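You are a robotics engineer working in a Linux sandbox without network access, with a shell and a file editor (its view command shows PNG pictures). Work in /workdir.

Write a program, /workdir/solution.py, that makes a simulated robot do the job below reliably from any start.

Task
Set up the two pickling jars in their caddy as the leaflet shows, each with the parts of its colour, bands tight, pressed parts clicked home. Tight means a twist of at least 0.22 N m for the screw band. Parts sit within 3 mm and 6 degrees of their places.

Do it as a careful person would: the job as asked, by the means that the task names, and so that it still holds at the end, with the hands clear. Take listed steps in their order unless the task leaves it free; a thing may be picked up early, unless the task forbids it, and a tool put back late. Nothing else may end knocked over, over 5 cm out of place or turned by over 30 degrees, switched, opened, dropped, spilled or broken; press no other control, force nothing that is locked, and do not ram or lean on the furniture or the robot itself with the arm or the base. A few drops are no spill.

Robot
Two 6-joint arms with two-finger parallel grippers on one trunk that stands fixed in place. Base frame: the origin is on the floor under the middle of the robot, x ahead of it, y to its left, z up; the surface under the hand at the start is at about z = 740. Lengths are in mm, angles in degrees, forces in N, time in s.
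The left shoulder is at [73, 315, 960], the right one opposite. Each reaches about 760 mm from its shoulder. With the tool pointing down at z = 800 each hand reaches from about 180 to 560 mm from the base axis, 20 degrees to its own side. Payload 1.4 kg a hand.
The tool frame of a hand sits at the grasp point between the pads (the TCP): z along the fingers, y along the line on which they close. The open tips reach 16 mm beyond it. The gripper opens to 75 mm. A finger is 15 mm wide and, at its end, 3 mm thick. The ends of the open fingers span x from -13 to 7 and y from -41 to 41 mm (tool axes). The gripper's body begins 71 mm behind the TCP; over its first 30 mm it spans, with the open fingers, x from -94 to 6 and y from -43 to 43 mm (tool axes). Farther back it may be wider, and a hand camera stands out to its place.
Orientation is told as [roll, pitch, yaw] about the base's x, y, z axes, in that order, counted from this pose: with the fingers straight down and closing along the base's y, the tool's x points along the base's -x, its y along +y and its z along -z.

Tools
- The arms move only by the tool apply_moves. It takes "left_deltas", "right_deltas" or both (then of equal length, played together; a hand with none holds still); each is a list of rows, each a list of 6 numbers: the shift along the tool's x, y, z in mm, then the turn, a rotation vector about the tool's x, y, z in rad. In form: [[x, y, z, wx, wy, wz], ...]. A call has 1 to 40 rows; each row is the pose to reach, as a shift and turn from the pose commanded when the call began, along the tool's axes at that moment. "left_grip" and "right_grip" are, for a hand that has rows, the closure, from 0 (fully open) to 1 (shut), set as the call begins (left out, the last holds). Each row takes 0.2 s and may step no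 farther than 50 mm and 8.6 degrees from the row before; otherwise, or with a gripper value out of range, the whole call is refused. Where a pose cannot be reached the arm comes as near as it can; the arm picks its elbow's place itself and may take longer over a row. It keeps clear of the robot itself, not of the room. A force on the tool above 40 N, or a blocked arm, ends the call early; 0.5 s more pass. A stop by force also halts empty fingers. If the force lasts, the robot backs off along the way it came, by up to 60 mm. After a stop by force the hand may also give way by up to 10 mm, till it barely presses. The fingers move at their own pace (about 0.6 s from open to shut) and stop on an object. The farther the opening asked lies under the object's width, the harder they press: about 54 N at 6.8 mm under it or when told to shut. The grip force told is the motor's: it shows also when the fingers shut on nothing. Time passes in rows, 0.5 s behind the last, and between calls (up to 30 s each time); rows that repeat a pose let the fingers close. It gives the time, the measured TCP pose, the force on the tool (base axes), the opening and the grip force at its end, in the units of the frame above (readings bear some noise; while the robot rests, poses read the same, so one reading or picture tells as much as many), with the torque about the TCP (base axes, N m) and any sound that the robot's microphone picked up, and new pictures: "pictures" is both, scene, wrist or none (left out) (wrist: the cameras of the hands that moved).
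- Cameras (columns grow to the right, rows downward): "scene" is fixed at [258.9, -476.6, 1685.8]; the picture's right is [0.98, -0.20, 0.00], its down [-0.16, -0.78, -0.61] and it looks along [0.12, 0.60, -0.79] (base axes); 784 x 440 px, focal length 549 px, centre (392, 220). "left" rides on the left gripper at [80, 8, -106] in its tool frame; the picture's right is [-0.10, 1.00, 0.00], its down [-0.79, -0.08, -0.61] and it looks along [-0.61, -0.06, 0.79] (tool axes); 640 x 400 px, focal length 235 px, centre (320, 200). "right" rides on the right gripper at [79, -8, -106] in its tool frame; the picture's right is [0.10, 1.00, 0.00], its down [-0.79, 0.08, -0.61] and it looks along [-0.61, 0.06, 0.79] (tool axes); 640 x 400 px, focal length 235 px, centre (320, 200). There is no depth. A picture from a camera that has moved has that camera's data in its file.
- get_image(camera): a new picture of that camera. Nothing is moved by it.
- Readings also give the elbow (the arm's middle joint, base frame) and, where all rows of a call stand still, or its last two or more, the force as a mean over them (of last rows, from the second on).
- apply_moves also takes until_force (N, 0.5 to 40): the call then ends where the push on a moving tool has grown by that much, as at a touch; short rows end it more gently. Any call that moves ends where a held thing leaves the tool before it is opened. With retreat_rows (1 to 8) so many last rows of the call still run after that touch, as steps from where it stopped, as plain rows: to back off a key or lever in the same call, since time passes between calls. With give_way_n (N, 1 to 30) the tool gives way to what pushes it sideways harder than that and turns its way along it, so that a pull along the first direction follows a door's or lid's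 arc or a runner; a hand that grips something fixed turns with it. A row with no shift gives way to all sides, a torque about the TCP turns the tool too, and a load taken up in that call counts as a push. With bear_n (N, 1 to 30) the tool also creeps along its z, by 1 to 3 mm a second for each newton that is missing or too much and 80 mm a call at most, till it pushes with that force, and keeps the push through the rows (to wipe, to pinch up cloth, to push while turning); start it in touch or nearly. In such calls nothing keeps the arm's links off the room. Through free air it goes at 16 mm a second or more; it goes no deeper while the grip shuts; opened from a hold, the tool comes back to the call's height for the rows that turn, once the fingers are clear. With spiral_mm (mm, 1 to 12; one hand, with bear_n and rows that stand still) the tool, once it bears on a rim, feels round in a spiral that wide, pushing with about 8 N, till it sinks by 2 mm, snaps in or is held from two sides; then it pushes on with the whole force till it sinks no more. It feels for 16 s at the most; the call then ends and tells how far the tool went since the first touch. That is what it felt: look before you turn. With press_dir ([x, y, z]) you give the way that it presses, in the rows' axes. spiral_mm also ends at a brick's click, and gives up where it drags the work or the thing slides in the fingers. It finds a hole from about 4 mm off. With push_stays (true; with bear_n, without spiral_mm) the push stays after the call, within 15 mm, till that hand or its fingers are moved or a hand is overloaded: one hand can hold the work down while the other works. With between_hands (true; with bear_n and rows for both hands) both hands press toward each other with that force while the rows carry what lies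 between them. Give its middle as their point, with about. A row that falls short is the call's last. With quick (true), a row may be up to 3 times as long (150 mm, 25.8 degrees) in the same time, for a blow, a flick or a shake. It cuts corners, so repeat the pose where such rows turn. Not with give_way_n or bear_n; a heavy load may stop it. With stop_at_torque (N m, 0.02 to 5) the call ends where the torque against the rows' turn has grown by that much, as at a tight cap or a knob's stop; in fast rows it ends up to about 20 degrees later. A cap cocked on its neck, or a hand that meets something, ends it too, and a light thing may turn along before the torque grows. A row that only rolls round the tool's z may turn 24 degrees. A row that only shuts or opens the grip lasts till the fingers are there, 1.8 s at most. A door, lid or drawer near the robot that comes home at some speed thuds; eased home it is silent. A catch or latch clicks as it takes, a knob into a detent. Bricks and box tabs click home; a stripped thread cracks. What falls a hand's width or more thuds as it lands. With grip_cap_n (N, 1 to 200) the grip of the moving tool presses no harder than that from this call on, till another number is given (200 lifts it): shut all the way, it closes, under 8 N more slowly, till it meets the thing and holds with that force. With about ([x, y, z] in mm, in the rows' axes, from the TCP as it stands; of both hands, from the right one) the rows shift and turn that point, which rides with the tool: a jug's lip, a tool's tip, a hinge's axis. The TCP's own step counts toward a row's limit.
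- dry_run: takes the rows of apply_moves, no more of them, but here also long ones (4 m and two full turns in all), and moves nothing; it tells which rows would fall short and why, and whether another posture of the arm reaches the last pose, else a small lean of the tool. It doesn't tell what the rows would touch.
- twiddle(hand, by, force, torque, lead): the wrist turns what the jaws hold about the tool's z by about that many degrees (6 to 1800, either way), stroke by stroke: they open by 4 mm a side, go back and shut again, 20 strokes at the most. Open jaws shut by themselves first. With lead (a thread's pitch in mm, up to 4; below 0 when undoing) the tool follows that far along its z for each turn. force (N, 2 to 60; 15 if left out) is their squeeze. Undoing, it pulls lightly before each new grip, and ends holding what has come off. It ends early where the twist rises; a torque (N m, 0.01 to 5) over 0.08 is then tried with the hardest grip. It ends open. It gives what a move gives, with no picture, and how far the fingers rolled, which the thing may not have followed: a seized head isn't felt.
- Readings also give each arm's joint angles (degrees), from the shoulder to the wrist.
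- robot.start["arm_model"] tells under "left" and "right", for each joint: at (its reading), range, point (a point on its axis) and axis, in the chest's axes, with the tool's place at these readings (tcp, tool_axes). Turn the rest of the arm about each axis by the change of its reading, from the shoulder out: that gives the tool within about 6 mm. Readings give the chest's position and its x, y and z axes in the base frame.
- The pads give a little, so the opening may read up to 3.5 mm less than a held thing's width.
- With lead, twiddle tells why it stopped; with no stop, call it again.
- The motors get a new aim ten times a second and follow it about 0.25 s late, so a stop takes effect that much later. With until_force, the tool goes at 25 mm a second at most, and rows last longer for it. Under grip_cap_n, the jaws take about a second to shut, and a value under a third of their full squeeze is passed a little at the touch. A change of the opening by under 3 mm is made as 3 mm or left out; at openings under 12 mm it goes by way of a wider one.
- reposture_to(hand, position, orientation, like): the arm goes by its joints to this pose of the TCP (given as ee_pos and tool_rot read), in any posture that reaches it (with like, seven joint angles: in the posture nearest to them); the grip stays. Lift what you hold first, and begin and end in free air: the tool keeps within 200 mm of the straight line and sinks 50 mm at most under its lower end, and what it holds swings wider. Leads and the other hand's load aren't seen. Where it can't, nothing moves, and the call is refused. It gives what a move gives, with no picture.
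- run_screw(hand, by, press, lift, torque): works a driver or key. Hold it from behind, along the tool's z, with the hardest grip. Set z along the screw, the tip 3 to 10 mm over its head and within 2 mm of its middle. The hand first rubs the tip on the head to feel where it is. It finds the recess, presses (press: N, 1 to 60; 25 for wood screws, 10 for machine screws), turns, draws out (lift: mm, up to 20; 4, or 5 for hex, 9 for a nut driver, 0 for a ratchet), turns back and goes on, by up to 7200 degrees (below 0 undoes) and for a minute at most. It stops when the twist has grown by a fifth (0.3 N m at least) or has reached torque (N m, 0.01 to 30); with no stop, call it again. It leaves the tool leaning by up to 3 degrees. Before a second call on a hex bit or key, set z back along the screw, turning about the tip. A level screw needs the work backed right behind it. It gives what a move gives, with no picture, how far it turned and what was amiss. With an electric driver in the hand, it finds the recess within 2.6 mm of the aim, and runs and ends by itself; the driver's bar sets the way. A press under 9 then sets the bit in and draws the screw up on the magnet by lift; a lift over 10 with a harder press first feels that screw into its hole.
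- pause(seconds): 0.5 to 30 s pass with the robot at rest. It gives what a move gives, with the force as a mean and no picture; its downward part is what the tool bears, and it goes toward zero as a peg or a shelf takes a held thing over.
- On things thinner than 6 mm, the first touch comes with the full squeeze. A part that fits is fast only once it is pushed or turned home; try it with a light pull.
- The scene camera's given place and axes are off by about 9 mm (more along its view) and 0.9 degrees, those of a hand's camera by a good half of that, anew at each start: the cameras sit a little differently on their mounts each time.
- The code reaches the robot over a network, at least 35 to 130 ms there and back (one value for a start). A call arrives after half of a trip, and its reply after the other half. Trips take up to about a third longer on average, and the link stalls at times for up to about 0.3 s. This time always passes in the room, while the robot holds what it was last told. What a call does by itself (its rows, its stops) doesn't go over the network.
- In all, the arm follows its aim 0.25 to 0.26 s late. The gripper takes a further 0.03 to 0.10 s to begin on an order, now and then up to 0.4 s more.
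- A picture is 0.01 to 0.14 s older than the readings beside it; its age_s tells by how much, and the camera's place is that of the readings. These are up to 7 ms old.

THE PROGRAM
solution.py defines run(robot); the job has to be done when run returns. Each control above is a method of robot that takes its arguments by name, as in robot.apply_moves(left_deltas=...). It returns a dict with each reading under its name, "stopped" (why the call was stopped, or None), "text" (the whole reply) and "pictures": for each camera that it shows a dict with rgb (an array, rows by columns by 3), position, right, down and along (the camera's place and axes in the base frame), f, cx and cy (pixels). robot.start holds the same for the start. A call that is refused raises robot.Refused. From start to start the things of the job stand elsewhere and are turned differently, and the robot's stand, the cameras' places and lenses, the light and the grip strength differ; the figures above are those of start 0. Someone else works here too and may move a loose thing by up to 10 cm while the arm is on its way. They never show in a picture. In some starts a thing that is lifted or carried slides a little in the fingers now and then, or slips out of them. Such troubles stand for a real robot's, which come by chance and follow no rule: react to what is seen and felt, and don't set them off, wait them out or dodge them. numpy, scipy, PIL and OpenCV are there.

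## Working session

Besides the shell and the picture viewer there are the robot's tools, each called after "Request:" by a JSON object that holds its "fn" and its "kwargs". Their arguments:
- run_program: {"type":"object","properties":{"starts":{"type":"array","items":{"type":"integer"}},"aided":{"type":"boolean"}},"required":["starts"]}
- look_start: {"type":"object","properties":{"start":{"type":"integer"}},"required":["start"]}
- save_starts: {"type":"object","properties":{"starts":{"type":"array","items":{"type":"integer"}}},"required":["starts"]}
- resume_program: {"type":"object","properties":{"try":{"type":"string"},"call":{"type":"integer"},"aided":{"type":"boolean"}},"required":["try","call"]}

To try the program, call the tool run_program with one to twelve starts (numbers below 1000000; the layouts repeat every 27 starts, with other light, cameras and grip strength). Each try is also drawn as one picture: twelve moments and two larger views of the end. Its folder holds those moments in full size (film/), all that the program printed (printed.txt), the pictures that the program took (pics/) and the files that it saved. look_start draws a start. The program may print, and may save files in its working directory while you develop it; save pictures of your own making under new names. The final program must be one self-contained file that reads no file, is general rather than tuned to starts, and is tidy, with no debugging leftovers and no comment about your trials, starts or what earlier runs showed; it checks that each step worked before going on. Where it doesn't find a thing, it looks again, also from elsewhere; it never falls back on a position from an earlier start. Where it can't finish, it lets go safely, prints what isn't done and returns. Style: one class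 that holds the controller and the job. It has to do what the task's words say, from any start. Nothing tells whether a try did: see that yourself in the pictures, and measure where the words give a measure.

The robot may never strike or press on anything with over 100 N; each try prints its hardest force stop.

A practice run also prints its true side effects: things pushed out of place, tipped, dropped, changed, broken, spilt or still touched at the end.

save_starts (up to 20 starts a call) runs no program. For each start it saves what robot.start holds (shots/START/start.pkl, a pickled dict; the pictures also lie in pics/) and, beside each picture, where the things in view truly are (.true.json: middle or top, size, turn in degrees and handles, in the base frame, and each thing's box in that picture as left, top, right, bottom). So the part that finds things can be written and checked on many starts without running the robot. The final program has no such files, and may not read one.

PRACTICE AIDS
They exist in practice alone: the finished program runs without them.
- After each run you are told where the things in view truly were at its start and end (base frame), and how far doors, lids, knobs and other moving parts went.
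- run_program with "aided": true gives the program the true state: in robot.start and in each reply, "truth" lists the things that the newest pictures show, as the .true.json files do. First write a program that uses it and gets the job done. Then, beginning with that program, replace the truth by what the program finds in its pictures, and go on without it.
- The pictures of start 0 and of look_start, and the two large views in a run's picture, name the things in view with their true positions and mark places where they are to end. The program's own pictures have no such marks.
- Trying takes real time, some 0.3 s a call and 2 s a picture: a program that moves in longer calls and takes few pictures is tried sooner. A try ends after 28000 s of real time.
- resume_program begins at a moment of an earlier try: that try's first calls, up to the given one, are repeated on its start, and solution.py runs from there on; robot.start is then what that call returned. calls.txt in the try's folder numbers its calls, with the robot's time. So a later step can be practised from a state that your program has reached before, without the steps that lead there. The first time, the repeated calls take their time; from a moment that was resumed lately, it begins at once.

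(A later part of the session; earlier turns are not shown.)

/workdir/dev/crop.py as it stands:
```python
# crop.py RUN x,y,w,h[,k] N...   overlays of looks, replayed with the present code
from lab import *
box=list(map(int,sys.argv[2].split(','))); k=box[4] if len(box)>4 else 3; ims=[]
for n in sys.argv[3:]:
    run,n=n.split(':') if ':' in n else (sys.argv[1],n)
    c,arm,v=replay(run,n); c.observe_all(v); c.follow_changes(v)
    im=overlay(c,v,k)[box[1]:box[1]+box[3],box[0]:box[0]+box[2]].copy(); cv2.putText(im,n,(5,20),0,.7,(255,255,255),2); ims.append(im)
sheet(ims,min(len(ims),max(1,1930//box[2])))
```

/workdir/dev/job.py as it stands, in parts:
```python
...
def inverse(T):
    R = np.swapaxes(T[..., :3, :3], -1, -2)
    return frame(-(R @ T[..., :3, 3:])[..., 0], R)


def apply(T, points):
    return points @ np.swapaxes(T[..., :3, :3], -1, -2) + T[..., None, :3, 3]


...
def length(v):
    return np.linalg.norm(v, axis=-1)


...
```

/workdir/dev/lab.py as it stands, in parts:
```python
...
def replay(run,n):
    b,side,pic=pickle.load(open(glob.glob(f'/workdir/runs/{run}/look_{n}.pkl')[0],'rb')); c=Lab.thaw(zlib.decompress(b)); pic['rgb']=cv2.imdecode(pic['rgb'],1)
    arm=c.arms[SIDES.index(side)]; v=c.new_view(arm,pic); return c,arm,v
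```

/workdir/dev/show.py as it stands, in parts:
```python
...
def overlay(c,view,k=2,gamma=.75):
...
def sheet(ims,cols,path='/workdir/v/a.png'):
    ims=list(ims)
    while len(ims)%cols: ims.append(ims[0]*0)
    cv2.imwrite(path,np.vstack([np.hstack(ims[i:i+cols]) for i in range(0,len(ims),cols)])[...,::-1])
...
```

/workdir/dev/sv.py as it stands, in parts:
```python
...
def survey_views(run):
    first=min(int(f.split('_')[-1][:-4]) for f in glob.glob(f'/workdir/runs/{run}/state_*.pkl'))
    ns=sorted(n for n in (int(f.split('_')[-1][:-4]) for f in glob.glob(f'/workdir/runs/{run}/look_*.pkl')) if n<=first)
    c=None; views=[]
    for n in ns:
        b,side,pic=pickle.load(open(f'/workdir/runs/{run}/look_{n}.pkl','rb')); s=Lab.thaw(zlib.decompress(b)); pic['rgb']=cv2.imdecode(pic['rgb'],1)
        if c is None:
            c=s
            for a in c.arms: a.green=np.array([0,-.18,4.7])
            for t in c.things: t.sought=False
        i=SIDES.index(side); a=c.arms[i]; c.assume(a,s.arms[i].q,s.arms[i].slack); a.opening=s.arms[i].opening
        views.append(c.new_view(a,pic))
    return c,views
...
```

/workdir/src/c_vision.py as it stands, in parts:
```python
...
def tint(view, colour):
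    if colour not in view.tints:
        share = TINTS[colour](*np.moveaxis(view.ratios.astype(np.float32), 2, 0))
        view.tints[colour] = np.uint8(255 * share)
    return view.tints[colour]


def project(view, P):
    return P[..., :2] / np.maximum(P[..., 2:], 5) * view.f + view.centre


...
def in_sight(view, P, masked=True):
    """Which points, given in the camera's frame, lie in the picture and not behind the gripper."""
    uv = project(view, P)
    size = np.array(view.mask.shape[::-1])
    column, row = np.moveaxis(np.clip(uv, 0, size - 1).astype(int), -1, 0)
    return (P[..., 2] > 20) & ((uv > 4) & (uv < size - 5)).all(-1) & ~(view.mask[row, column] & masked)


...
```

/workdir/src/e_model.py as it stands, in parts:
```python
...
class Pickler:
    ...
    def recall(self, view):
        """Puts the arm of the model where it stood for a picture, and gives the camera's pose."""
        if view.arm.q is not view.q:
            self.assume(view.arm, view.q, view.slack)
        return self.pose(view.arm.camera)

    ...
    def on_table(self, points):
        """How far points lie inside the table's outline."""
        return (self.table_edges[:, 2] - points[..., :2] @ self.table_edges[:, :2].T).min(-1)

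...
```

View /workdir/v/a.png

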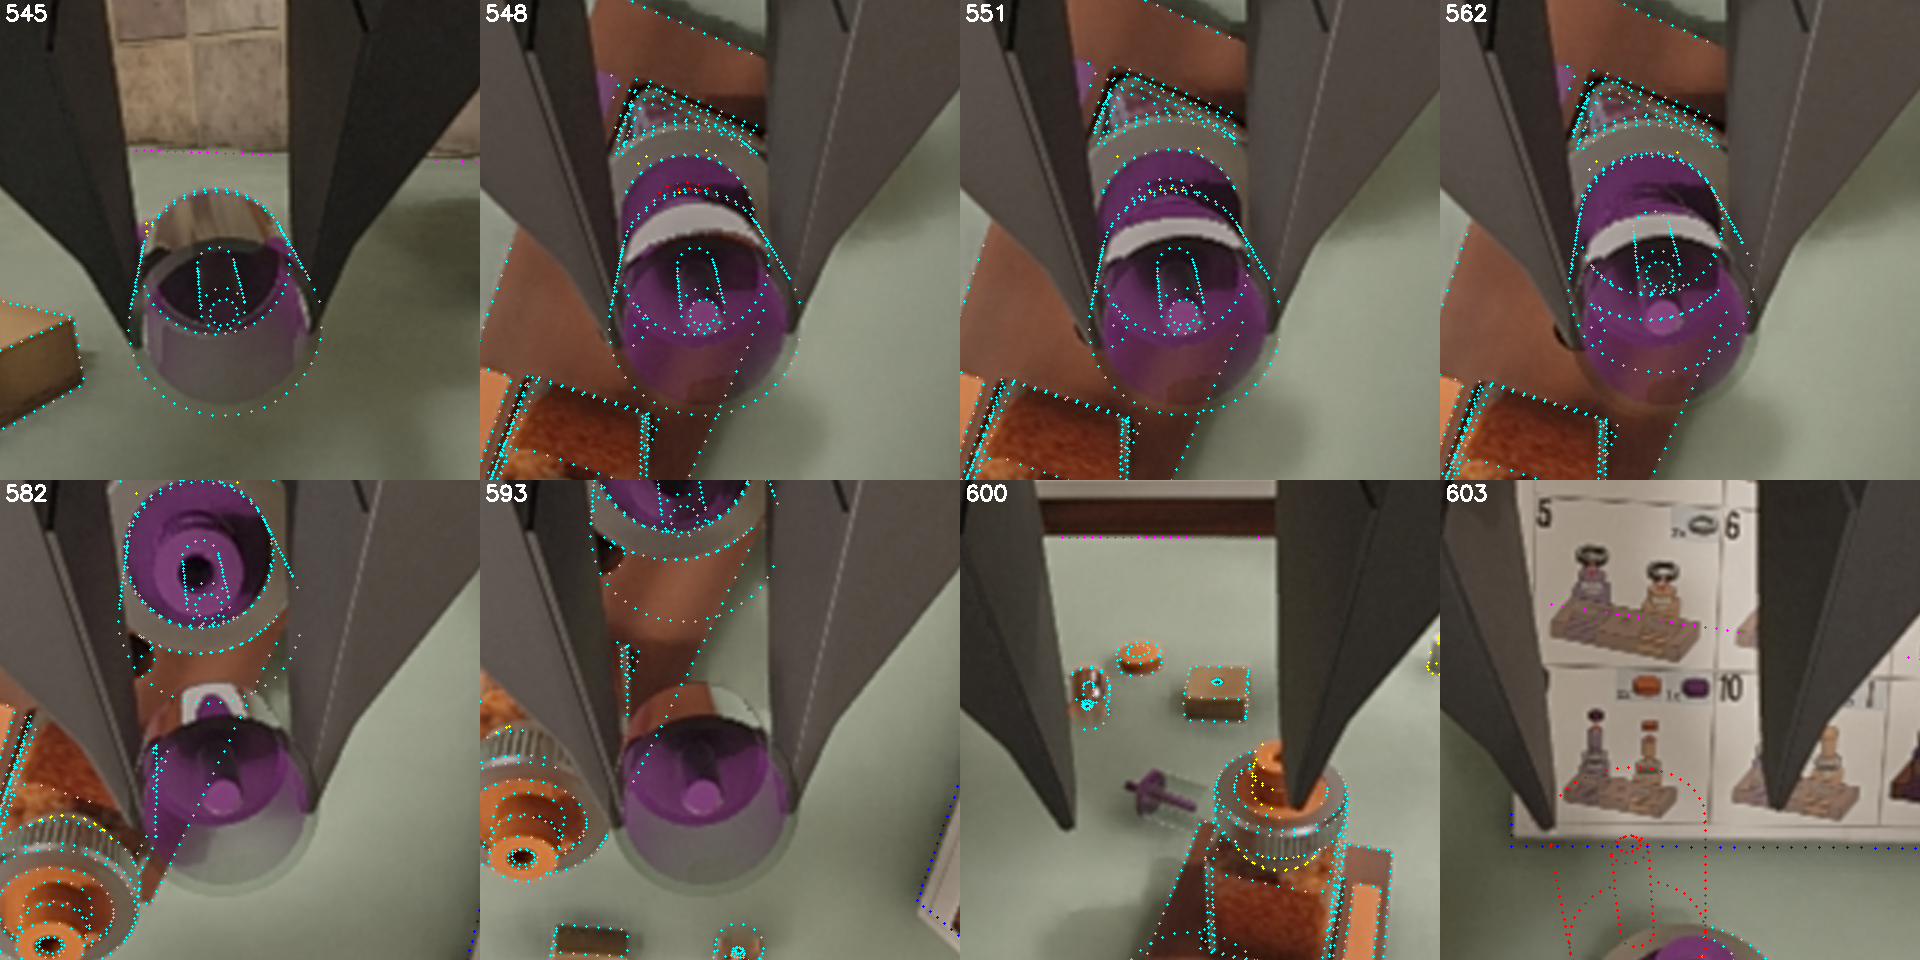

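```bash
cd /workdir; grep -n -m1 '== o.airlock' runs/028_start29/log.txt; awk '/== o.airlock/{f=1} f' runs/028_start29/log.txt | head -32 | cut -c1-200; echo; awk '/== p.grommet/{f=1} f' runs/028_start34/log.txt | head -64 | cut -c1-200
```

```text
338:== o.airlock at call 704 t 1216.2 real 1080
== o.airlock at call 704 t 1216.2 real 1080
 plan o.airlock left cost 7.4 [604. -76. 764.] yaw -78 lean -45 -> seat [449. 135. 907.] yaw -132 lean 45 (6.9s)
   look 707: o.airlock(191,0.22,0.64)
   look 709: o.airlock(166,0.14,0.71)
  close_on [709-713]  F [ 0.2 -0.1  0.8] Mz 0.0 w 32.3
   look 715: o.airlock(169,0.30,0.76)
 plan o.airlock left cost 4.1 held -> seat [449. 136. 907.] yaw -132 lean 44 (0.0s)
   look 717: p.lid!(16,1.00,0.11) p.airlock!(143,0.96,0.34) o.airlock(207,0.47,0.59) off [-3.1 -5.9 30.1] tilt 7.9
   look 720: o.band(102,0.87,0.74) p.airlock!(142,0.97,0.33) o.airlock(207,0.57,0.50) off [ 0.4 -0.6 16.9] tilt 0.7
   look 726: o.band(121,0.65,0.61) o.airlock(209,0.70,0.51) off [-5.2 -7.  10.2] tilt 5.3
   look 731: o.band(127,0.59,0.62) p.airlock!(141,0.85,0.34) o.airlock(208,0.56,0.46) off [-6.4 -8.1  8.6] tilt 4.2
   look 736: o.band(94,0.71,0.68) o.airlock!(208,0.37,0.39) off [-0.7 -0.4  3.8] tilt 0.3
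   look 741: o.jar!(42,0.02,0.31) o.lid(12,1.00,0.40) o.band!(108,0.27,0.29) p.airlock!(140,0.83,0.31) o.airlock(207,0.44,0.50) off [2.  2.2 7.4] tilt 0.6
  insert [715-741] off [2.  2.2 7.4] tilt 0.6 F [ 1.5 -1.1 -0.3] Mz -0.04 w 32.3
  press [741-749] off [-3.5 13.7  0.8] tilt 2.0 F [-0.4  1.1 -1.1] Mz -0.02 w 32.1
   look 753: p.airlock!(140,0.98,0.34) o.airlock(163,0.96,0.73)
  leave [749-753]  F [-0.3 -0.2 -0.2] Mz 0.02 w 43.1
== o.airlock at call 753 t 1292.3 real 1189
 plan o.airlock left cost 0.2 [446. 137. 922.] yaw -25 lean -15 -> seat [449. 140. 907.] yaw -27 lean -16 (0.1s)
   look 757: p.airlock!(157,0.91,0.27) o.airlock!(174,0.69,0.22)
MISHAP [757] o.airlock: things stand otherwise than planned ['pick']
  recover [757-758]  F [-1.1  0.8 -0.1] Mz 0.0 w 43.1
== o.airlock at call 758 t 1304.4 real 1195
 plan o.airlock left cost 0.9 [429. 149. 914.] yaw -69 lean -19 -> seat [449. 138. 907.] yaw 19 lean -15 (0.1s)
   look 761: o.airlock(189,0.86,0.38)
MISHAP [761] o.airlock: things stand otherwise than planned ['pick']
  recover [761-763]  F [-0.5  0.6 -0.2] Mz 0.02 w 43.1
== o.airlock at call 763 t 1312.2 real 1200
 plan o.airlock left cost 1.4 [432. 159. 912.] yaw 66 lean -10 -> seat [449. 138. 907.] yaw 19 lean -15 (0.1s)
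   look 767: o.grommet(66,1.00,0.78) o.airlock(171,0.39,0.43)
MISHAP [767] o.airlock: things stand otherwise than planned ['pick']
  recover [767-768]  F [-0.5  0.6 -1. ] Mz 0.0 w 43.1

== p.grommet at call 377 t 707.8 real 618
 plan p.grommet right cost 3.0 [507.  27. 766.] yaw 15 lean -25 -> seat [ 430. -241.  885.] yaw 2 lean -25 (0.1s)
   look 381: p.grommet(76,1.00,0.84)
   look 384: p.grommet(83,1.00,0.81) .block(134,0.99,0.99)
  close_on [384-390]  F [-0.2 -0.2  0. ] Mz 0.0 w 17.5
   look 392: p.grommet(64,0.76,0.56) .block(129,0.99,0.98)
 plan p.grommet right cost 4.9 held -> seat [ 428. -241.  879.] yaw 2 lean -25 (0.0s)
   look 394: p.lid(78,1.00,0.64) p.band(199,0.96,0.73) p.grommet(64,0.66,0.52) off [-1.   1.4 28.1] tilt 0.2
   look 399: p.jar(93,0.80,0.67) p.lid(65,1.00,0.55) p.band(186,0.92,0.79) p.grommet(84,0.99,0.73) off [-0.5  0.   9.7] tilt 0.3
  bear [400-402] 3 off [0.7 0.4 3.9] tilt 0.3 F [0.1 0.8 0.4] Mz 0.03 w 21.8
  bear [402-404] 6 off [0.7 0.4 3.8] tilt 0.2 F [-0.8 -0.6  0.8] Mz 0.01 w 21.8
   look 410: p.jar(96,0.81,0.70) p.lid(65,1.00,0.52) p.band(188,0.94,0.76) p.grommet(84,0.99,0.76) off [-0.6 -0.5 10.9] tilt 0.2
  bear [411-413] 3 off [2.4 1.1 5. ] tilt 0.8 F [-0.2  0.5  0. ] Mz -0.03 w 21.8
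  bear [413-415] 6 off [2.3 0.8 4.4] tilt 0.6 F [-0.6 -0.5  0. ] Mz 0.0 w 21.8
   look 419: p.jar(90,0.82,0.65) p.lid(65,1.00,0.52) p.band(188,0.94,0.78) p.grommet(84,0.98,0.75) off [-0.1 -0.3 10.2] tilt 0.2
  bear [420-422] 3 off [1.6 0.9 4.7] tilt 1.0 F [-0.3 -1.3 -0.1] Mz -0.01 w 21.8
  bear [422-424] 6 off [0.3 0.2 4.3] tilt 0.6 F [-0.3 -0.2  0.6] Mz 0.01 w 21.8
   look 428: p.jar(85,0.80,0.64) p.lid(67,1.00,0.60) p.band(192,0.94,0.77) p.grommet(84,0.98,0.80) off [-0.  -0.2 11.8] tilt 0.1
  bear [429-431] 3 off [1.7 1.1 4.9] tilt 0.7 F [ 0.4 -0.2  0.9] Mz 0.0 w 21.8
  bear [431-433] 6 off [0.7 0.2 3.9] tilt 0.5 F [-0.8 -0.5  0.1] Mz 0.01 w 21.8
MISHAP [433] p.grommet: it doesn't go in ['g', 'insert']
   [438] heard: thud, thud
   look 440: p.lid(40,1.00,0.57) p.band(186,0.97,0.74) p.grommet(59,1.00,0.48)
  leave [436-440]  F [ 0.5 -0.7 -1.4] Mz 0.0 w 31.7
  recover [433-440]  F [ 0.5 -0.7 -1.4] Mz 0.0 w 31.7
== p.grommet at call 440 t 786.0 real 747
 plan p.grommet right cost 5.2 [ 423. -244.  883.] yaw 32 lean -11 -> seat [ 432. -243.  885.] yaw 31 lean -10 (0.1s)
   look 443: p.lid(32,1.00,0.79) p.band(198,0.97,0.81) p.grommet(68,0.99,0.43)
   look 446: p.lid(30,1.00,0.60) p.band(170,0.96,0.80) p.grommet!(75,0.99,0.31)
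MISHAP [450] p.grommet: the fingers missed it ['pick', 'g', 'close_on']
  recover [450-454]  F [ 0.2 -0.4 -0.4] Mz -0.01 w 10.1
== p.grommet at call 454 t 807.7 real 757
  inspect [ 413. -252.  878.]
   look 456: p.grommet!(64,0.25,0.24)
 plan p.grommet right cost 3.3 [ 421. -238.  890.] yaw -30 lean -15 -> seat [ 433. -241.  885.] yaw -30 lean -10 (0.1s)
   look 459: p.lid(26,1.00,0.64) p.band(180,0.99,0.80) p.grommet(66,0.95,0.47)
   look 462: p.lid(25,1.00,0.61) p.band(160,0.96,0.80) p.grommet(77,0.99,0.37)
MISHAP [466] p.grommet: the fingers missed it ['pick', 'g', 'close_on']
  recover [466-470]  F [ 0.7  0.8 -0.8] Mz -0.03 w 10.1
== p.grommet at call 470 t 835.3 real 772
  inspect [ 419. -239.  867.]
   look 472: p.grommet!(64,0.57,0.24) .tamper!(14,1.00,0.35)
 plan p.grommet right cost 3.7 [ 425. -243.  892.] yaw 75 lean -4 -> seat [ 434. -245.  885.] yaw 75 lean -15 (0.1s)
   look 475: p.lid(42,1.00,0.66) p.band(175,0.95,0.83) p.grommet(68,0.90,0.41)
   look 478: p.lid(30,1.00,0.61) p.band(168,0.95,0.84) p.grommet!(79,0.99,0.31)
MISHAP [482] p.grommet: the fingers missed it ['pick', 'g', 'close_on']
  recover [482-486]  F [ 0.3  0.1 -1.6] Mz -0.01 w 10.1
== p.grommet at call 486 t 864.9 real 787
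  inspect [ 424. -274.  896.]
   look 489: p.grommet!(64,0.00,0.06)
  inspect [ 424. -274.  896.]
   look 492: p.grommet(68,1.00,0.51)
 plan p.grommet right cost 4.6 [ 420. -275.  917.] yaw -12 lean -8 -> seat [ 435. -243.  885.] yaw -89 lean 10 (0.1s)
   look 495: p.grommet!(70,0.00,0.11)
MISHAP [495] p.grommet: it isn't seen where it was ['pick', 'sight']
  recover [495-496]  F [-1.5 -0.5 -0.6] Mz 0.01 w 32.0
== p.grommet at call 496 t 897.9 real 803
  inspect [ 425. -274.  900.]
   look 498: p.grommet(63,0.50,0.41)
 plan p.grommet right cost 6.1 [ 419. -272.  914.] yaw -12 lean -22 -> seat [ 434. -241.  884.] yaw -75 lean -5 (0.1s)
   look 501: p.grommet!(67,0.24,0.24)
MISHAP [501] p.grommet: it isn't seen where it was ['pick', 'sight']
  recover [501-502]  F [-0.1 -0.2  0. ] Mz -0.01 w 32.0
== p.grommet at call 502 t 914.2 real 812
```

```bash
cd /workdir; for r in 28 29 32 33 34 35 46; do echo "## $r"; awk '/^== /{k=$2} k ~ /grommet/' runs/028_start$r/log.txt | grep -E '^ +(bear|insert|press|close_on)|heard' | head -12 | sed -E 's/ Mz [-0-9.]+//' | cut -c1-110; done; cd dev; python crop.py 028_start34 720,380,480,400,3 392 394 399 410 428 440 443 446
```

```text
## 28
  close_on [383-387]  F [ 0.1 -0.3  0.2] w 17.6
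  bear [396-398] 5 off [0.  0.7 3.8] tilt 0.1 F [-1.9 -1.3 -1. ] w 20.2
  insert [389-398] off [0.  0.7 3.8] tilt 0.1 F [-1.9 -1.3 -1. ] w 20.2
   [405] heard: snap
  press [398-406] off [ 0.8 -0.7 -0.1] tilt 1.1 F [2.3 1.7 0.5] w 19.7
  close_on [419-424]  F [-1.2  0.3 -0.3] w 17.2
  bear [437-439] 3 off [1.4 1.3 4.2] tilt 0.1 F [ 1.6 -0.3  2. ] w 20.2
  bear [439-441] 6 off [0.8 1.2 1. ] tilt 0.5 F [-2.4 -0.5 -0.6] w 20.2
  bear [441-443] 5 off [1.2 0.9 3.2] tilt 0.7 F [-2.5 -0.8 -0.4] w 20.2
  insert [426-443] off [1.2 0.9 3.2] tilt 0.7 F [-2.5 -0.8 -0.4] w 20.2
  press [443-451] off [1.3 0.  0.9] tilt 1.7 F [-0.6  0.1  0.1] w 19.5
  close_on [460-463] off [0.4 0.4 0.2] tilt 0.3 F [-0.6 -0.5  0.9] w 20.2
## 29
  close_on [456-462]  F [ 0.1  0.6 -0.2] w 16.3
  bear [471-473] 5 off [ 0.1  0.4 -0.5] tilt 0.2 F [ 1.1 -0.1  1.1] w 20.2
  insert [464-473] off [ 0.1  0.4 -0.5] tilt 0.2 F [ 1.1 -0.1  1.1] w 20.2
   [477] heard: snap
  press [473-478] off [ 0.3  0.5 -1.8] tilt 0.4 F [ 1.3 -0.1 -1.9] w 19.8
  close_on [487-493]  F [-0.6  0.1  1.2] w 17.2
  bear [501-503] 5 off [0.6 0.  0.8] tilt 0.1 F [-0.6  0.5  0.9] w 20.5
  insert [495-503] off [0.6 0.  0.8] tilt 0.1 F [-0.6  0.5  0.9] w 20.5
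  press [503-511] off [ 1.  -0.5  1. ] tilt 0.3 F [-0.7 -0.4  2.2] w 19.8
  close_on [520-523] off [ 0.3 -0.1  0.8] tilt 0.5 F [-0.4  0.4  1. ] w 20.2
   [530] heard: snap
  press [523-531] off [0.7 0.5 0.4] tilt 0.4 F [ 0.6 -0.6 -0.9] w 19.8
## 32
  close_on [430-435]  F [ 0.1 -0.4 -0. ] w 15.0
  bear [458-460] 5 off [ 0.2 -1.  -0.4] tilt 0.2 F [-1.1  0.7 -0.1] w 20.2
  insert [437-460] off [ 0.2 -1.  -0.4] tilt 0.2 F [-1.1  0.7 -0.1] w 20.2
   [464] heard: snap
  press [460-465] off [-0.9 -0.3 -1.3] tilt 0.5 F [ 2.2 -1.7  0.6] w 19.5
  close_on [475-478]  F [-0.8 -0.1  1.1] w 17.8
  bear [487-489] 5 off [ 0.4 -0.6 -0.6] tilt 0.2 F [0.3 0.6 0.3] w 21.8
  insert [480-489] off [ 0.4 -0.6 -0.6] tilt 0.2 F [0.3 0.6 0.3] w 21.8
   [494] heard: snap
  press [489-495] off [ 1.1 -0.1 -2. ] tilt 0.4 F [ 0.1 -0.4 -0.5] w 21.0
## 33
  close_on [428-431]  F [ 0.4 -0.2  1.5] w 17.9
  bear [458-460] 5 off [ 0.9  0.5 -0.4] tilt 0.9 F [0.2 0.4 1.4] w 21.4
  insert [433-460] off [ 0.9  0.5 -0.4] tilt 0.9 F [0.2 0.4 1.4] w 21.4
   [463] heard: snap
  press [460-464] off [ 0.8  0.5 -1. ] tilt 1.2 F [1.2 0.  0.7] w 20.8
  close_on [474-480]  F [0.3 0.2 0.2] w 17.6
  bear [493-495] 3 off [ 0.7 -0.  -0.4] tilt 0.0 F [ 0.7 -0.3  1.9] w 21.4
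  bear [495-497] 5 off [ 0.8  0.1 -1. ] tilt 0.0 F [-1.  -1.1  0.1] w 21.4
  insert [482-497] off [ 0.8  0.1 -1. ] tilt 0.0 F [-1.  -1.1  0.1] w 21.4
   [500] heard: snap
  press [497-501] off [ 0.6  0.4 -1.9] tilt 0.0 F [-0.2 -0.4  0.6] w 20.8
## 34
  close_on [384-390]  F [-0.2 -0.2  0. ] w 17.5
  bear [400-402] 3 off [0.7 0.4 3.9] tilt 0.3 F [0.1 0.8 0.4] w 21.8
  bear [402-404] 6 off [0.7 0.4 3.8] tilt 0.2 F [-0.8 -0.6  0.8] w 21.8
  bear [411-413] 3 off [2.4 1.1 5. ] tilt 0.8 F [-0.2  0.5  0. ] w 21.8
  bear [413-415] 6 off [2.3 0.8 4.4] tilt 0.6 F [-0.6 -0.5  0. ] w 21.8
  bear [420-422] 3 off [1.6 0.9 4.7] tilt 1.0 F [-0.3 -1.3 -0.1] w 21.8
  bear [422-424] 6 off [0.3 0.2 4.3] tilt 0.6 F [-0.3 -0.2  0.6] w 21.8
  bear [429-431] 3 off [1.7 1.1 4.9] tilt 0.7 F [ 0.4 -0.2  0.9] w 21.8
  bear [431-433] 6 off [0.7 0.2 3.9] tilt 0.5 F [-0.8 -0.5  0.1] w 21.8
   [438] heard: thud, thud
  close_on [606-612]  F [ 0.2 -0.3  0.2] w 16.6
  bear [623-625] 5 off [0.2 0.2 0.2] tilt 0.0 F [-0.8 -0.5 -0.1] w 21.8
## 35
  close_on [522-528]  F [-1.3 -0.6  0.8] w 18.2
  bear [547-549] 3 off [ 0.3 -0.4  4.1] tilt 0.2 F [ 0.5  1.2 -0.4] w 21.3
  bear [549-551] 6 off [0.4 0.  1.9] tilt 0.2 F [-0.8 -1.1  0.9] w 21.3
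  bear [551-553] 5 off [1.1 0.4 1.5] tilt 0.5 F [-2.4 -2.5  0.3] w 21.3
  insert [530-553] off [1.1 0.4 1.5] tilt 0.5 F [-2.4 -2.5  0.3] w 21.3
  close_on [575-581] off [-1.  -0.4  0.4] tilt 0.1 F [-1.4  0.4 -0.1] w 21.3
   [584] heard: snap
  press [581-585] off [-0.5 -0.2 -1.2] tilt 0.2 F [ 1.3 -0.2  1. ] w 20.6
  close_on [598-604]  F [-0.4  0.1 -0.2] w 17.1
  bear [632-634] 5 off [ 0.3 -0.2 -1. ] tilt 0.4 F [-2.1  0.9 -0.5] w 20.3
  insert [606-634] off [ 0.3 -0.2 -1. ] tilt 0.4 F [-2.1  0.9 -0.5] w 20.3
   [637] heard: snap
## 46
  close_on [471-474]  F [-0.1 -0.5  1.5] w 17.0
  bear [483-485] 5 off [ 1.  -0.5  0.8] tilt 0.3 F [-2.   1.5 -0.9] w 21.6
  insert [476-485] off [ 1.  -0.5  0.8] tilt 0.3 F [-2.   1.5 -0.9] w 21.6
   [490] heard: snap
  press [485-491] off [ 0.6 -0.1 -1.9] tilt 0.2 F [-1.1  0.2 -0.5] w 20.8
  close_on [502-506]  F [-0.2 -0.   0.3] w 17.4
  bear [514-516] 5 off [0.7 0.  2.4] tilt 0.2 F [-0.6 -0.6  0.7] w 21.6
  insert [508-516] off [0.7 0.  2.4] tilt 0.2 F [-0.6 -0.6  0.7] w 21.6
  press [516-524] off [-0.1 -0.3  2.4] tilt 0.6 F [-0.6 -0.6  1.3] w 20.8
  close_on [534-537] off [-0.  -0.1  0.6] tilt 0.4 F [-0.2  0.4  0.8] w 21.6
   [542] heard: snap
  press [537-543] off [ 0.3  0.1 -0.7] tilt 0.4 F [-1.1  1.2 -0.7] w 20.8
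```

View /workdir/v/a.png

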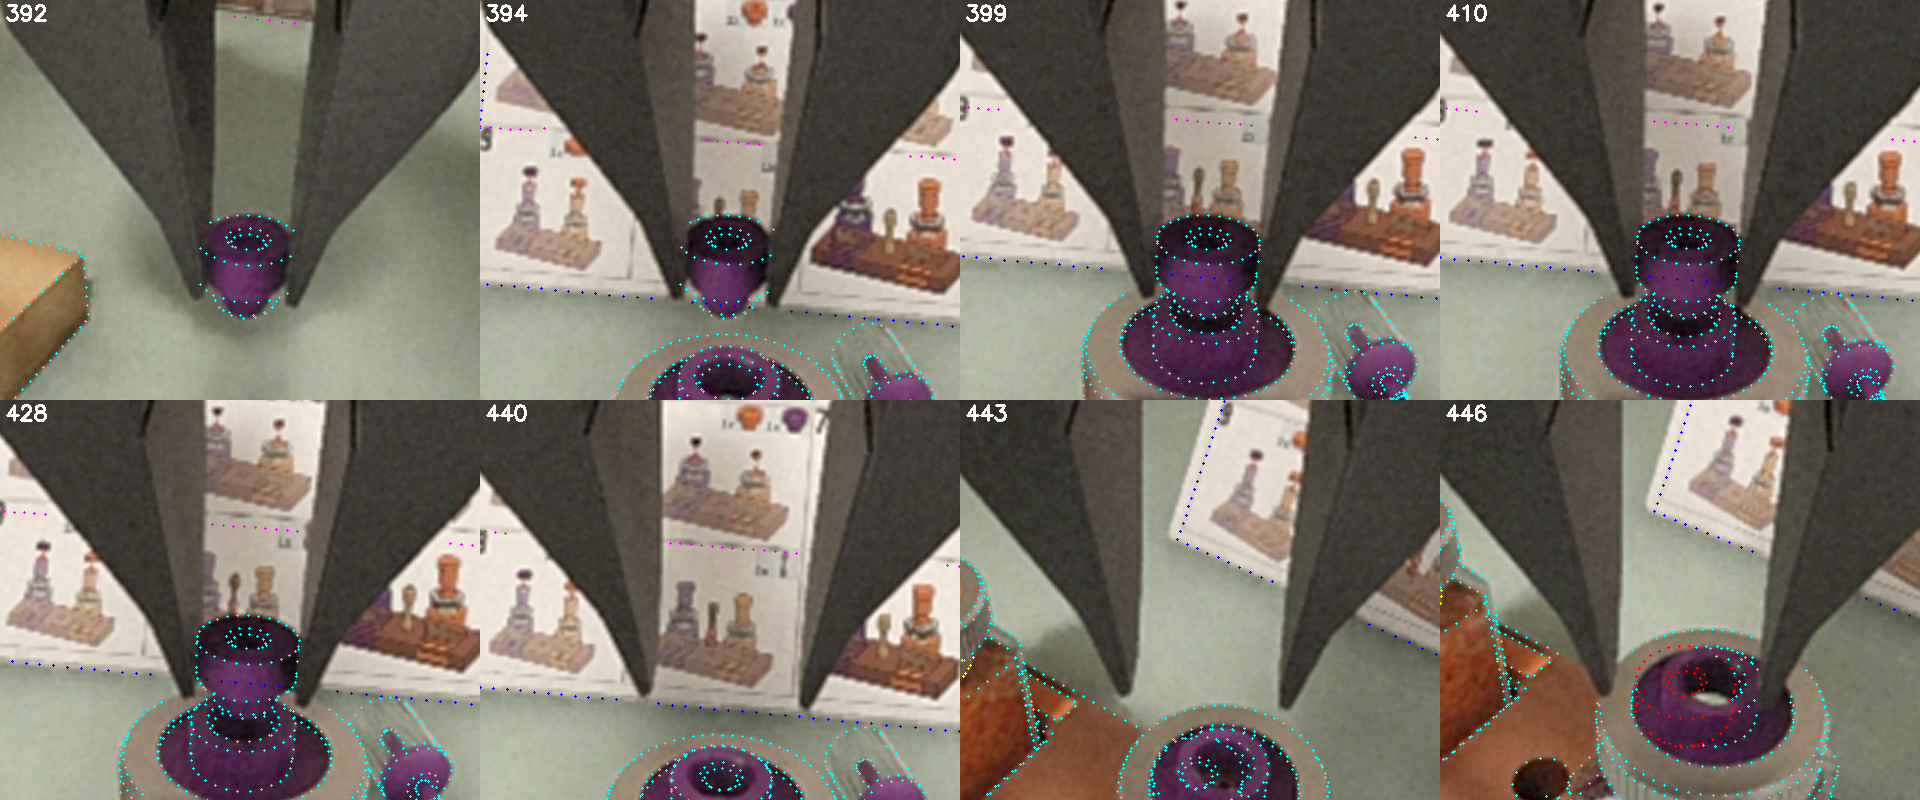

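```bash
cd /workdir; head -50 runs/028_start37/log.txt | cut -c1-200 | grep -v 'look [0-9]*:$'; cd dev; cat > t2.py <<'E'
from lab import *
run=sys.argv[1]; P=np.array([list(map(float,sys.argv[2].split(',')))]); ims=[]
for n in sorted(int(f.split('_')[-1][:-4]) for f in glob.glob(f'/workdir/runs/{run}/look_*.pkl')):
    c,arm,v=replay(run,n); Q=apply(inverse(c.recall(v)),P)
    if in_sight(v,Q)[0] and length(Q)[0]<600 and len(ims)<6:
        print(n,project(v,Q).round(),length(Q).round(),c.on_table(P) if len(c.table_edges) else None)
        im=overlay(c,v,1); u=(np.array([639,399])-project(v,Q)[0]).astype(int); cv2.circle(im,tuple(u.tolist()),30,(255,0,0),1); cv2.putText(im,str(n),(5,20),0,.7,(255,255,255),2); ims.append(im)
sheet(ims,3)
E
python t2.py 028_start37 191,309,750
```

```text
  inspect [300. 640. 740.]
  inspect [600. 640. 740.]
  inspect [300. 420. 740.]
   look 34: p.lid(145,1.00,0.86)
  inspect [600. 420. 740.]
  inspect [300. 200. 740.]
   look 38: .caddy(458,0.90,0.78) .tamper(147,0.77,0.76)
  inspect [600. 200. 740.]
  inspect [300. -20. 740.]
   look 42: p.weight(86,1.00,0.64)
  inspect [600. -20. 740.]
  inspect [ 300. -240.  740.]
   look 48: o.lid(151,0.86,0.88)
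  inspect [ 600. -240.  740.]
  inspect [ 300. -460.  740.]
  inspect [ 600. -460.  740.]
survey missing ['o.weight'] table [-170.  520.  880.  830.] p.jar[228. 445.] o.jar[ 338. -317.] p.weight[324. -96.] o.weight[776. -79.] p.lid[350. 402.] o.lid[ 255. -224.] p.band[523.  54.] o.band[561
== o.jar at call 54 t 163.4 real 99957
 plan o.jar right cost 5.8 [ 336. -315.  848.] yaw -40 lean -10 -> RELAY [359. -22. 848.] yaw 69 lean -10 (22.4s)
   look 59: o.jar(318,0.91,0.52)
  close_on [59-62]  F [ 0.2 -0.3  1.5] Mz -0.01 w 48.2
   look 64: o.jar(306,0.93,0.59)
 plan o.jar right cost 5.6 held -> RELAY [359. -23. 846.] yaw 68 lean -9 (11.8s)
   look 66: o.jar(257,0.63,0.49)
  bear [70-72] 1  F [-0.3 -1.4  0.1] Mz 0.01 w 48.2
   look 76: o.jar(294,0.75,0.44)
  set_down [64-76]  F [-0.8 -0.7 -0.4] Mz 0.04 w 66.0
== o.jar at call 76 t 238.2 real 40
 plan o.jar left cost 0.5 [361. -17. 848.] yaw -82 lean -10 -> seat [372. 234. 858.] yaw 39 lean -10 (0.1s)
   look 83: o.jar(263,0.91,0.64)
  close_on [83-86]  F [ 1.  -0.6  2.5] Mz 0.02 w 48.2
   look 88: o.jar(256,0.97,0.66)
 plan o.jar left cost 0.3 held -> seat [372. 234. 857.] yaw 39 lean -10 (0.0s)
   look 90: o.jar(256,1.00,0.68) off [ 1.3 -0.9 44.7] tilt 0.7
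   look 96: o.jar(256,1.00,0.65) off [ 0.1  0.7 26.7] tilt 0.2
  bear [99-101] 2 off [ 0.7 -1.1  0.9] tilt 0.1 F [-0.1 -0.6  0.3] Mz 0.01 w 48.2
  insert [88-101] off [ 0.7 -1.1  0.9] tilt 0.1 F [-0.1 -0.6  0.3] Mz 0.01 w 48.2
   look 105: o.jar(193,1.00,0.66)
  leave [101-105]  F [-1.8  0.3 -1.1] Mz 0.0 w 60.1
== o.jar at call 105 t 284.8 real 77
4 [[288.  33.]] [322.] None
34 [[137. 145.]] [244.] [21.]
66 [[471. 258.]] [489.] [21.]
109 [[384.  30.]] [327.] [21.]
115 [[238. 153.]] [368.] [21.]
154 [[116.  50.]] [242.] [21.]
```

View /workdir/v/a.png

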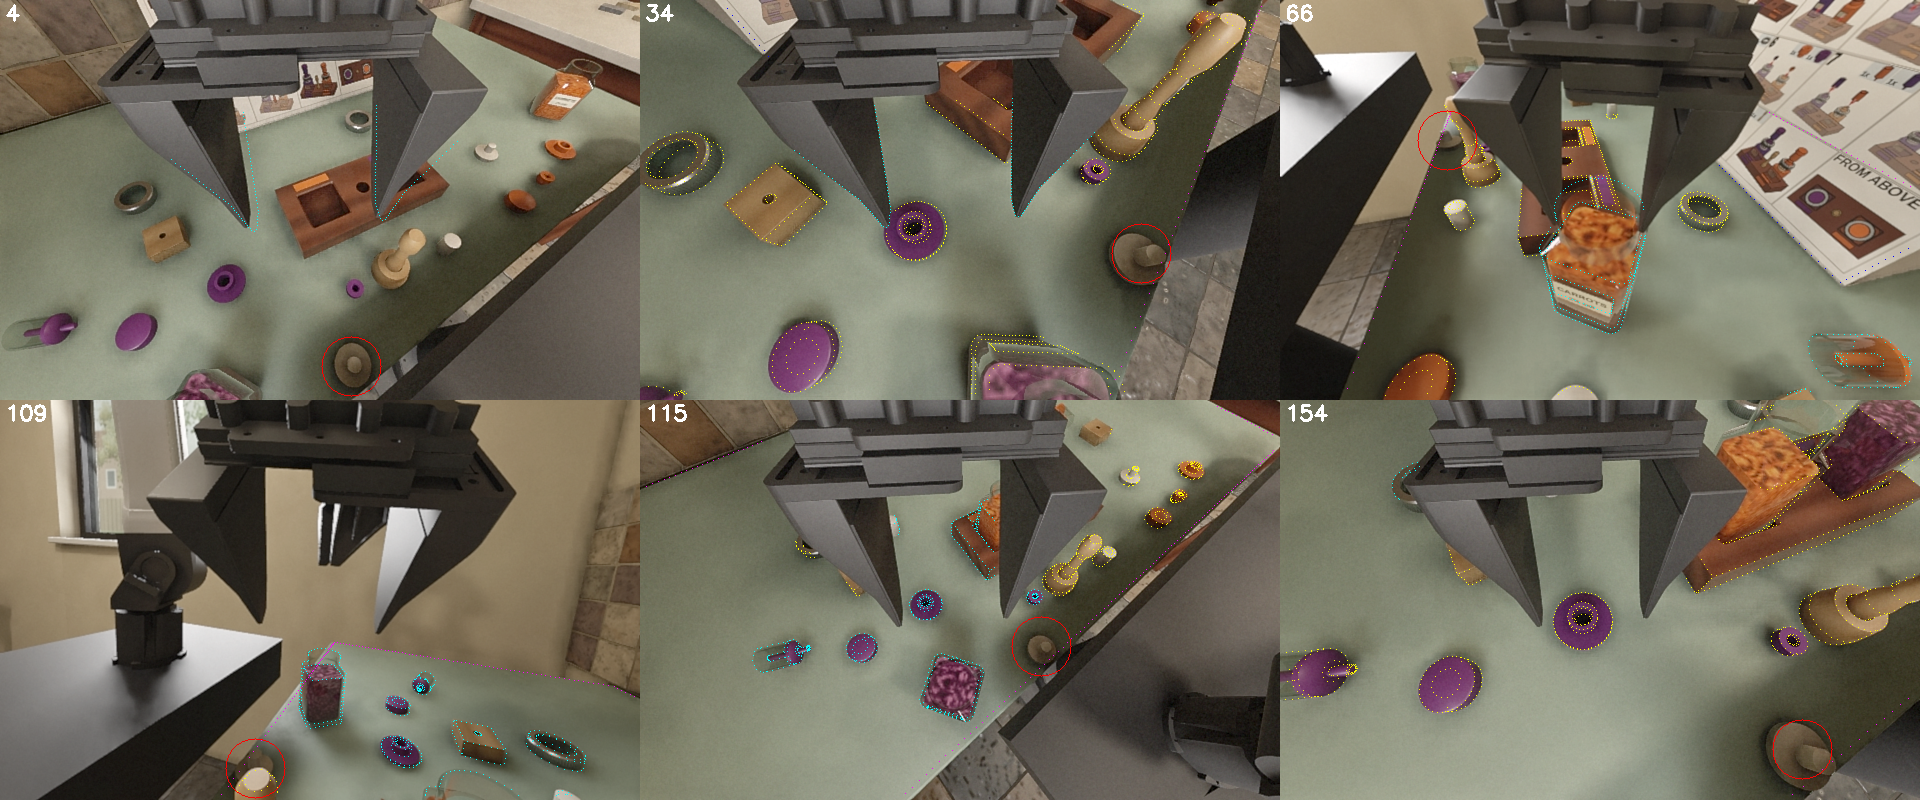

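```bash
cd /workdir/dev; cat > t3.py <<'E'
from lab import *
ims=[]
for n,(u,w) in ((4,(288,33)),(34,(137,145)),(115,(238,153)),(154,(116,50))):
    c,arm,v=replay('028_start37',n)
    R=v.ratios.astype(float)
    print(n,'weight',v.rgb[w+5,u+8],R[w+5,u+8],'table',v.rgb[w+45,u+8],R[w+45,u+8],v.rgb[w+30,u+30],R[w+30,u+30])
    sl=np.s_[max(w-70,0):max(w-70,0)+140,max(u-80,0):max(u-80,0)+160]
    row=[v.rgb[sl]]+[np.dstack([tint(v,k)[sl]]*3) for k in ('table','white','metal','wood','dark')]
    ims+= [cv2.resize(i,None,fx=2,fy=2)[::-1,::-1] for i in row]
sheet(ims,6)
E
python t3.py
```

```text
4 weight [55 40 24] [ 0.29 -0.1  -0.1 ] table [60 61 45] [-0.01 -0.   -0.1 ] [67 70 53] [-0.01 -0.   -0.04]
34 weight [61 47 31] [ 0.26 -0.04 -0.08] table [46 43 28] [ 0.05 -0.02 -0.03] [45 45 32] [ 0.01 -0.01 -0.13]
115 weight [79 63 46] [ 0.23 -0.04  0.09] table [98 47 89] [0.75 0.88 0.01] [112 114  92] [0.   0.02 0.21]
154 weight [66 51 34] [ 0.27 -0.1  -0.38] table [46 45 29] [ 0.01 -0.03 -0.09] [31 31 18] [ 0.04 -0.11 -0.56]
```

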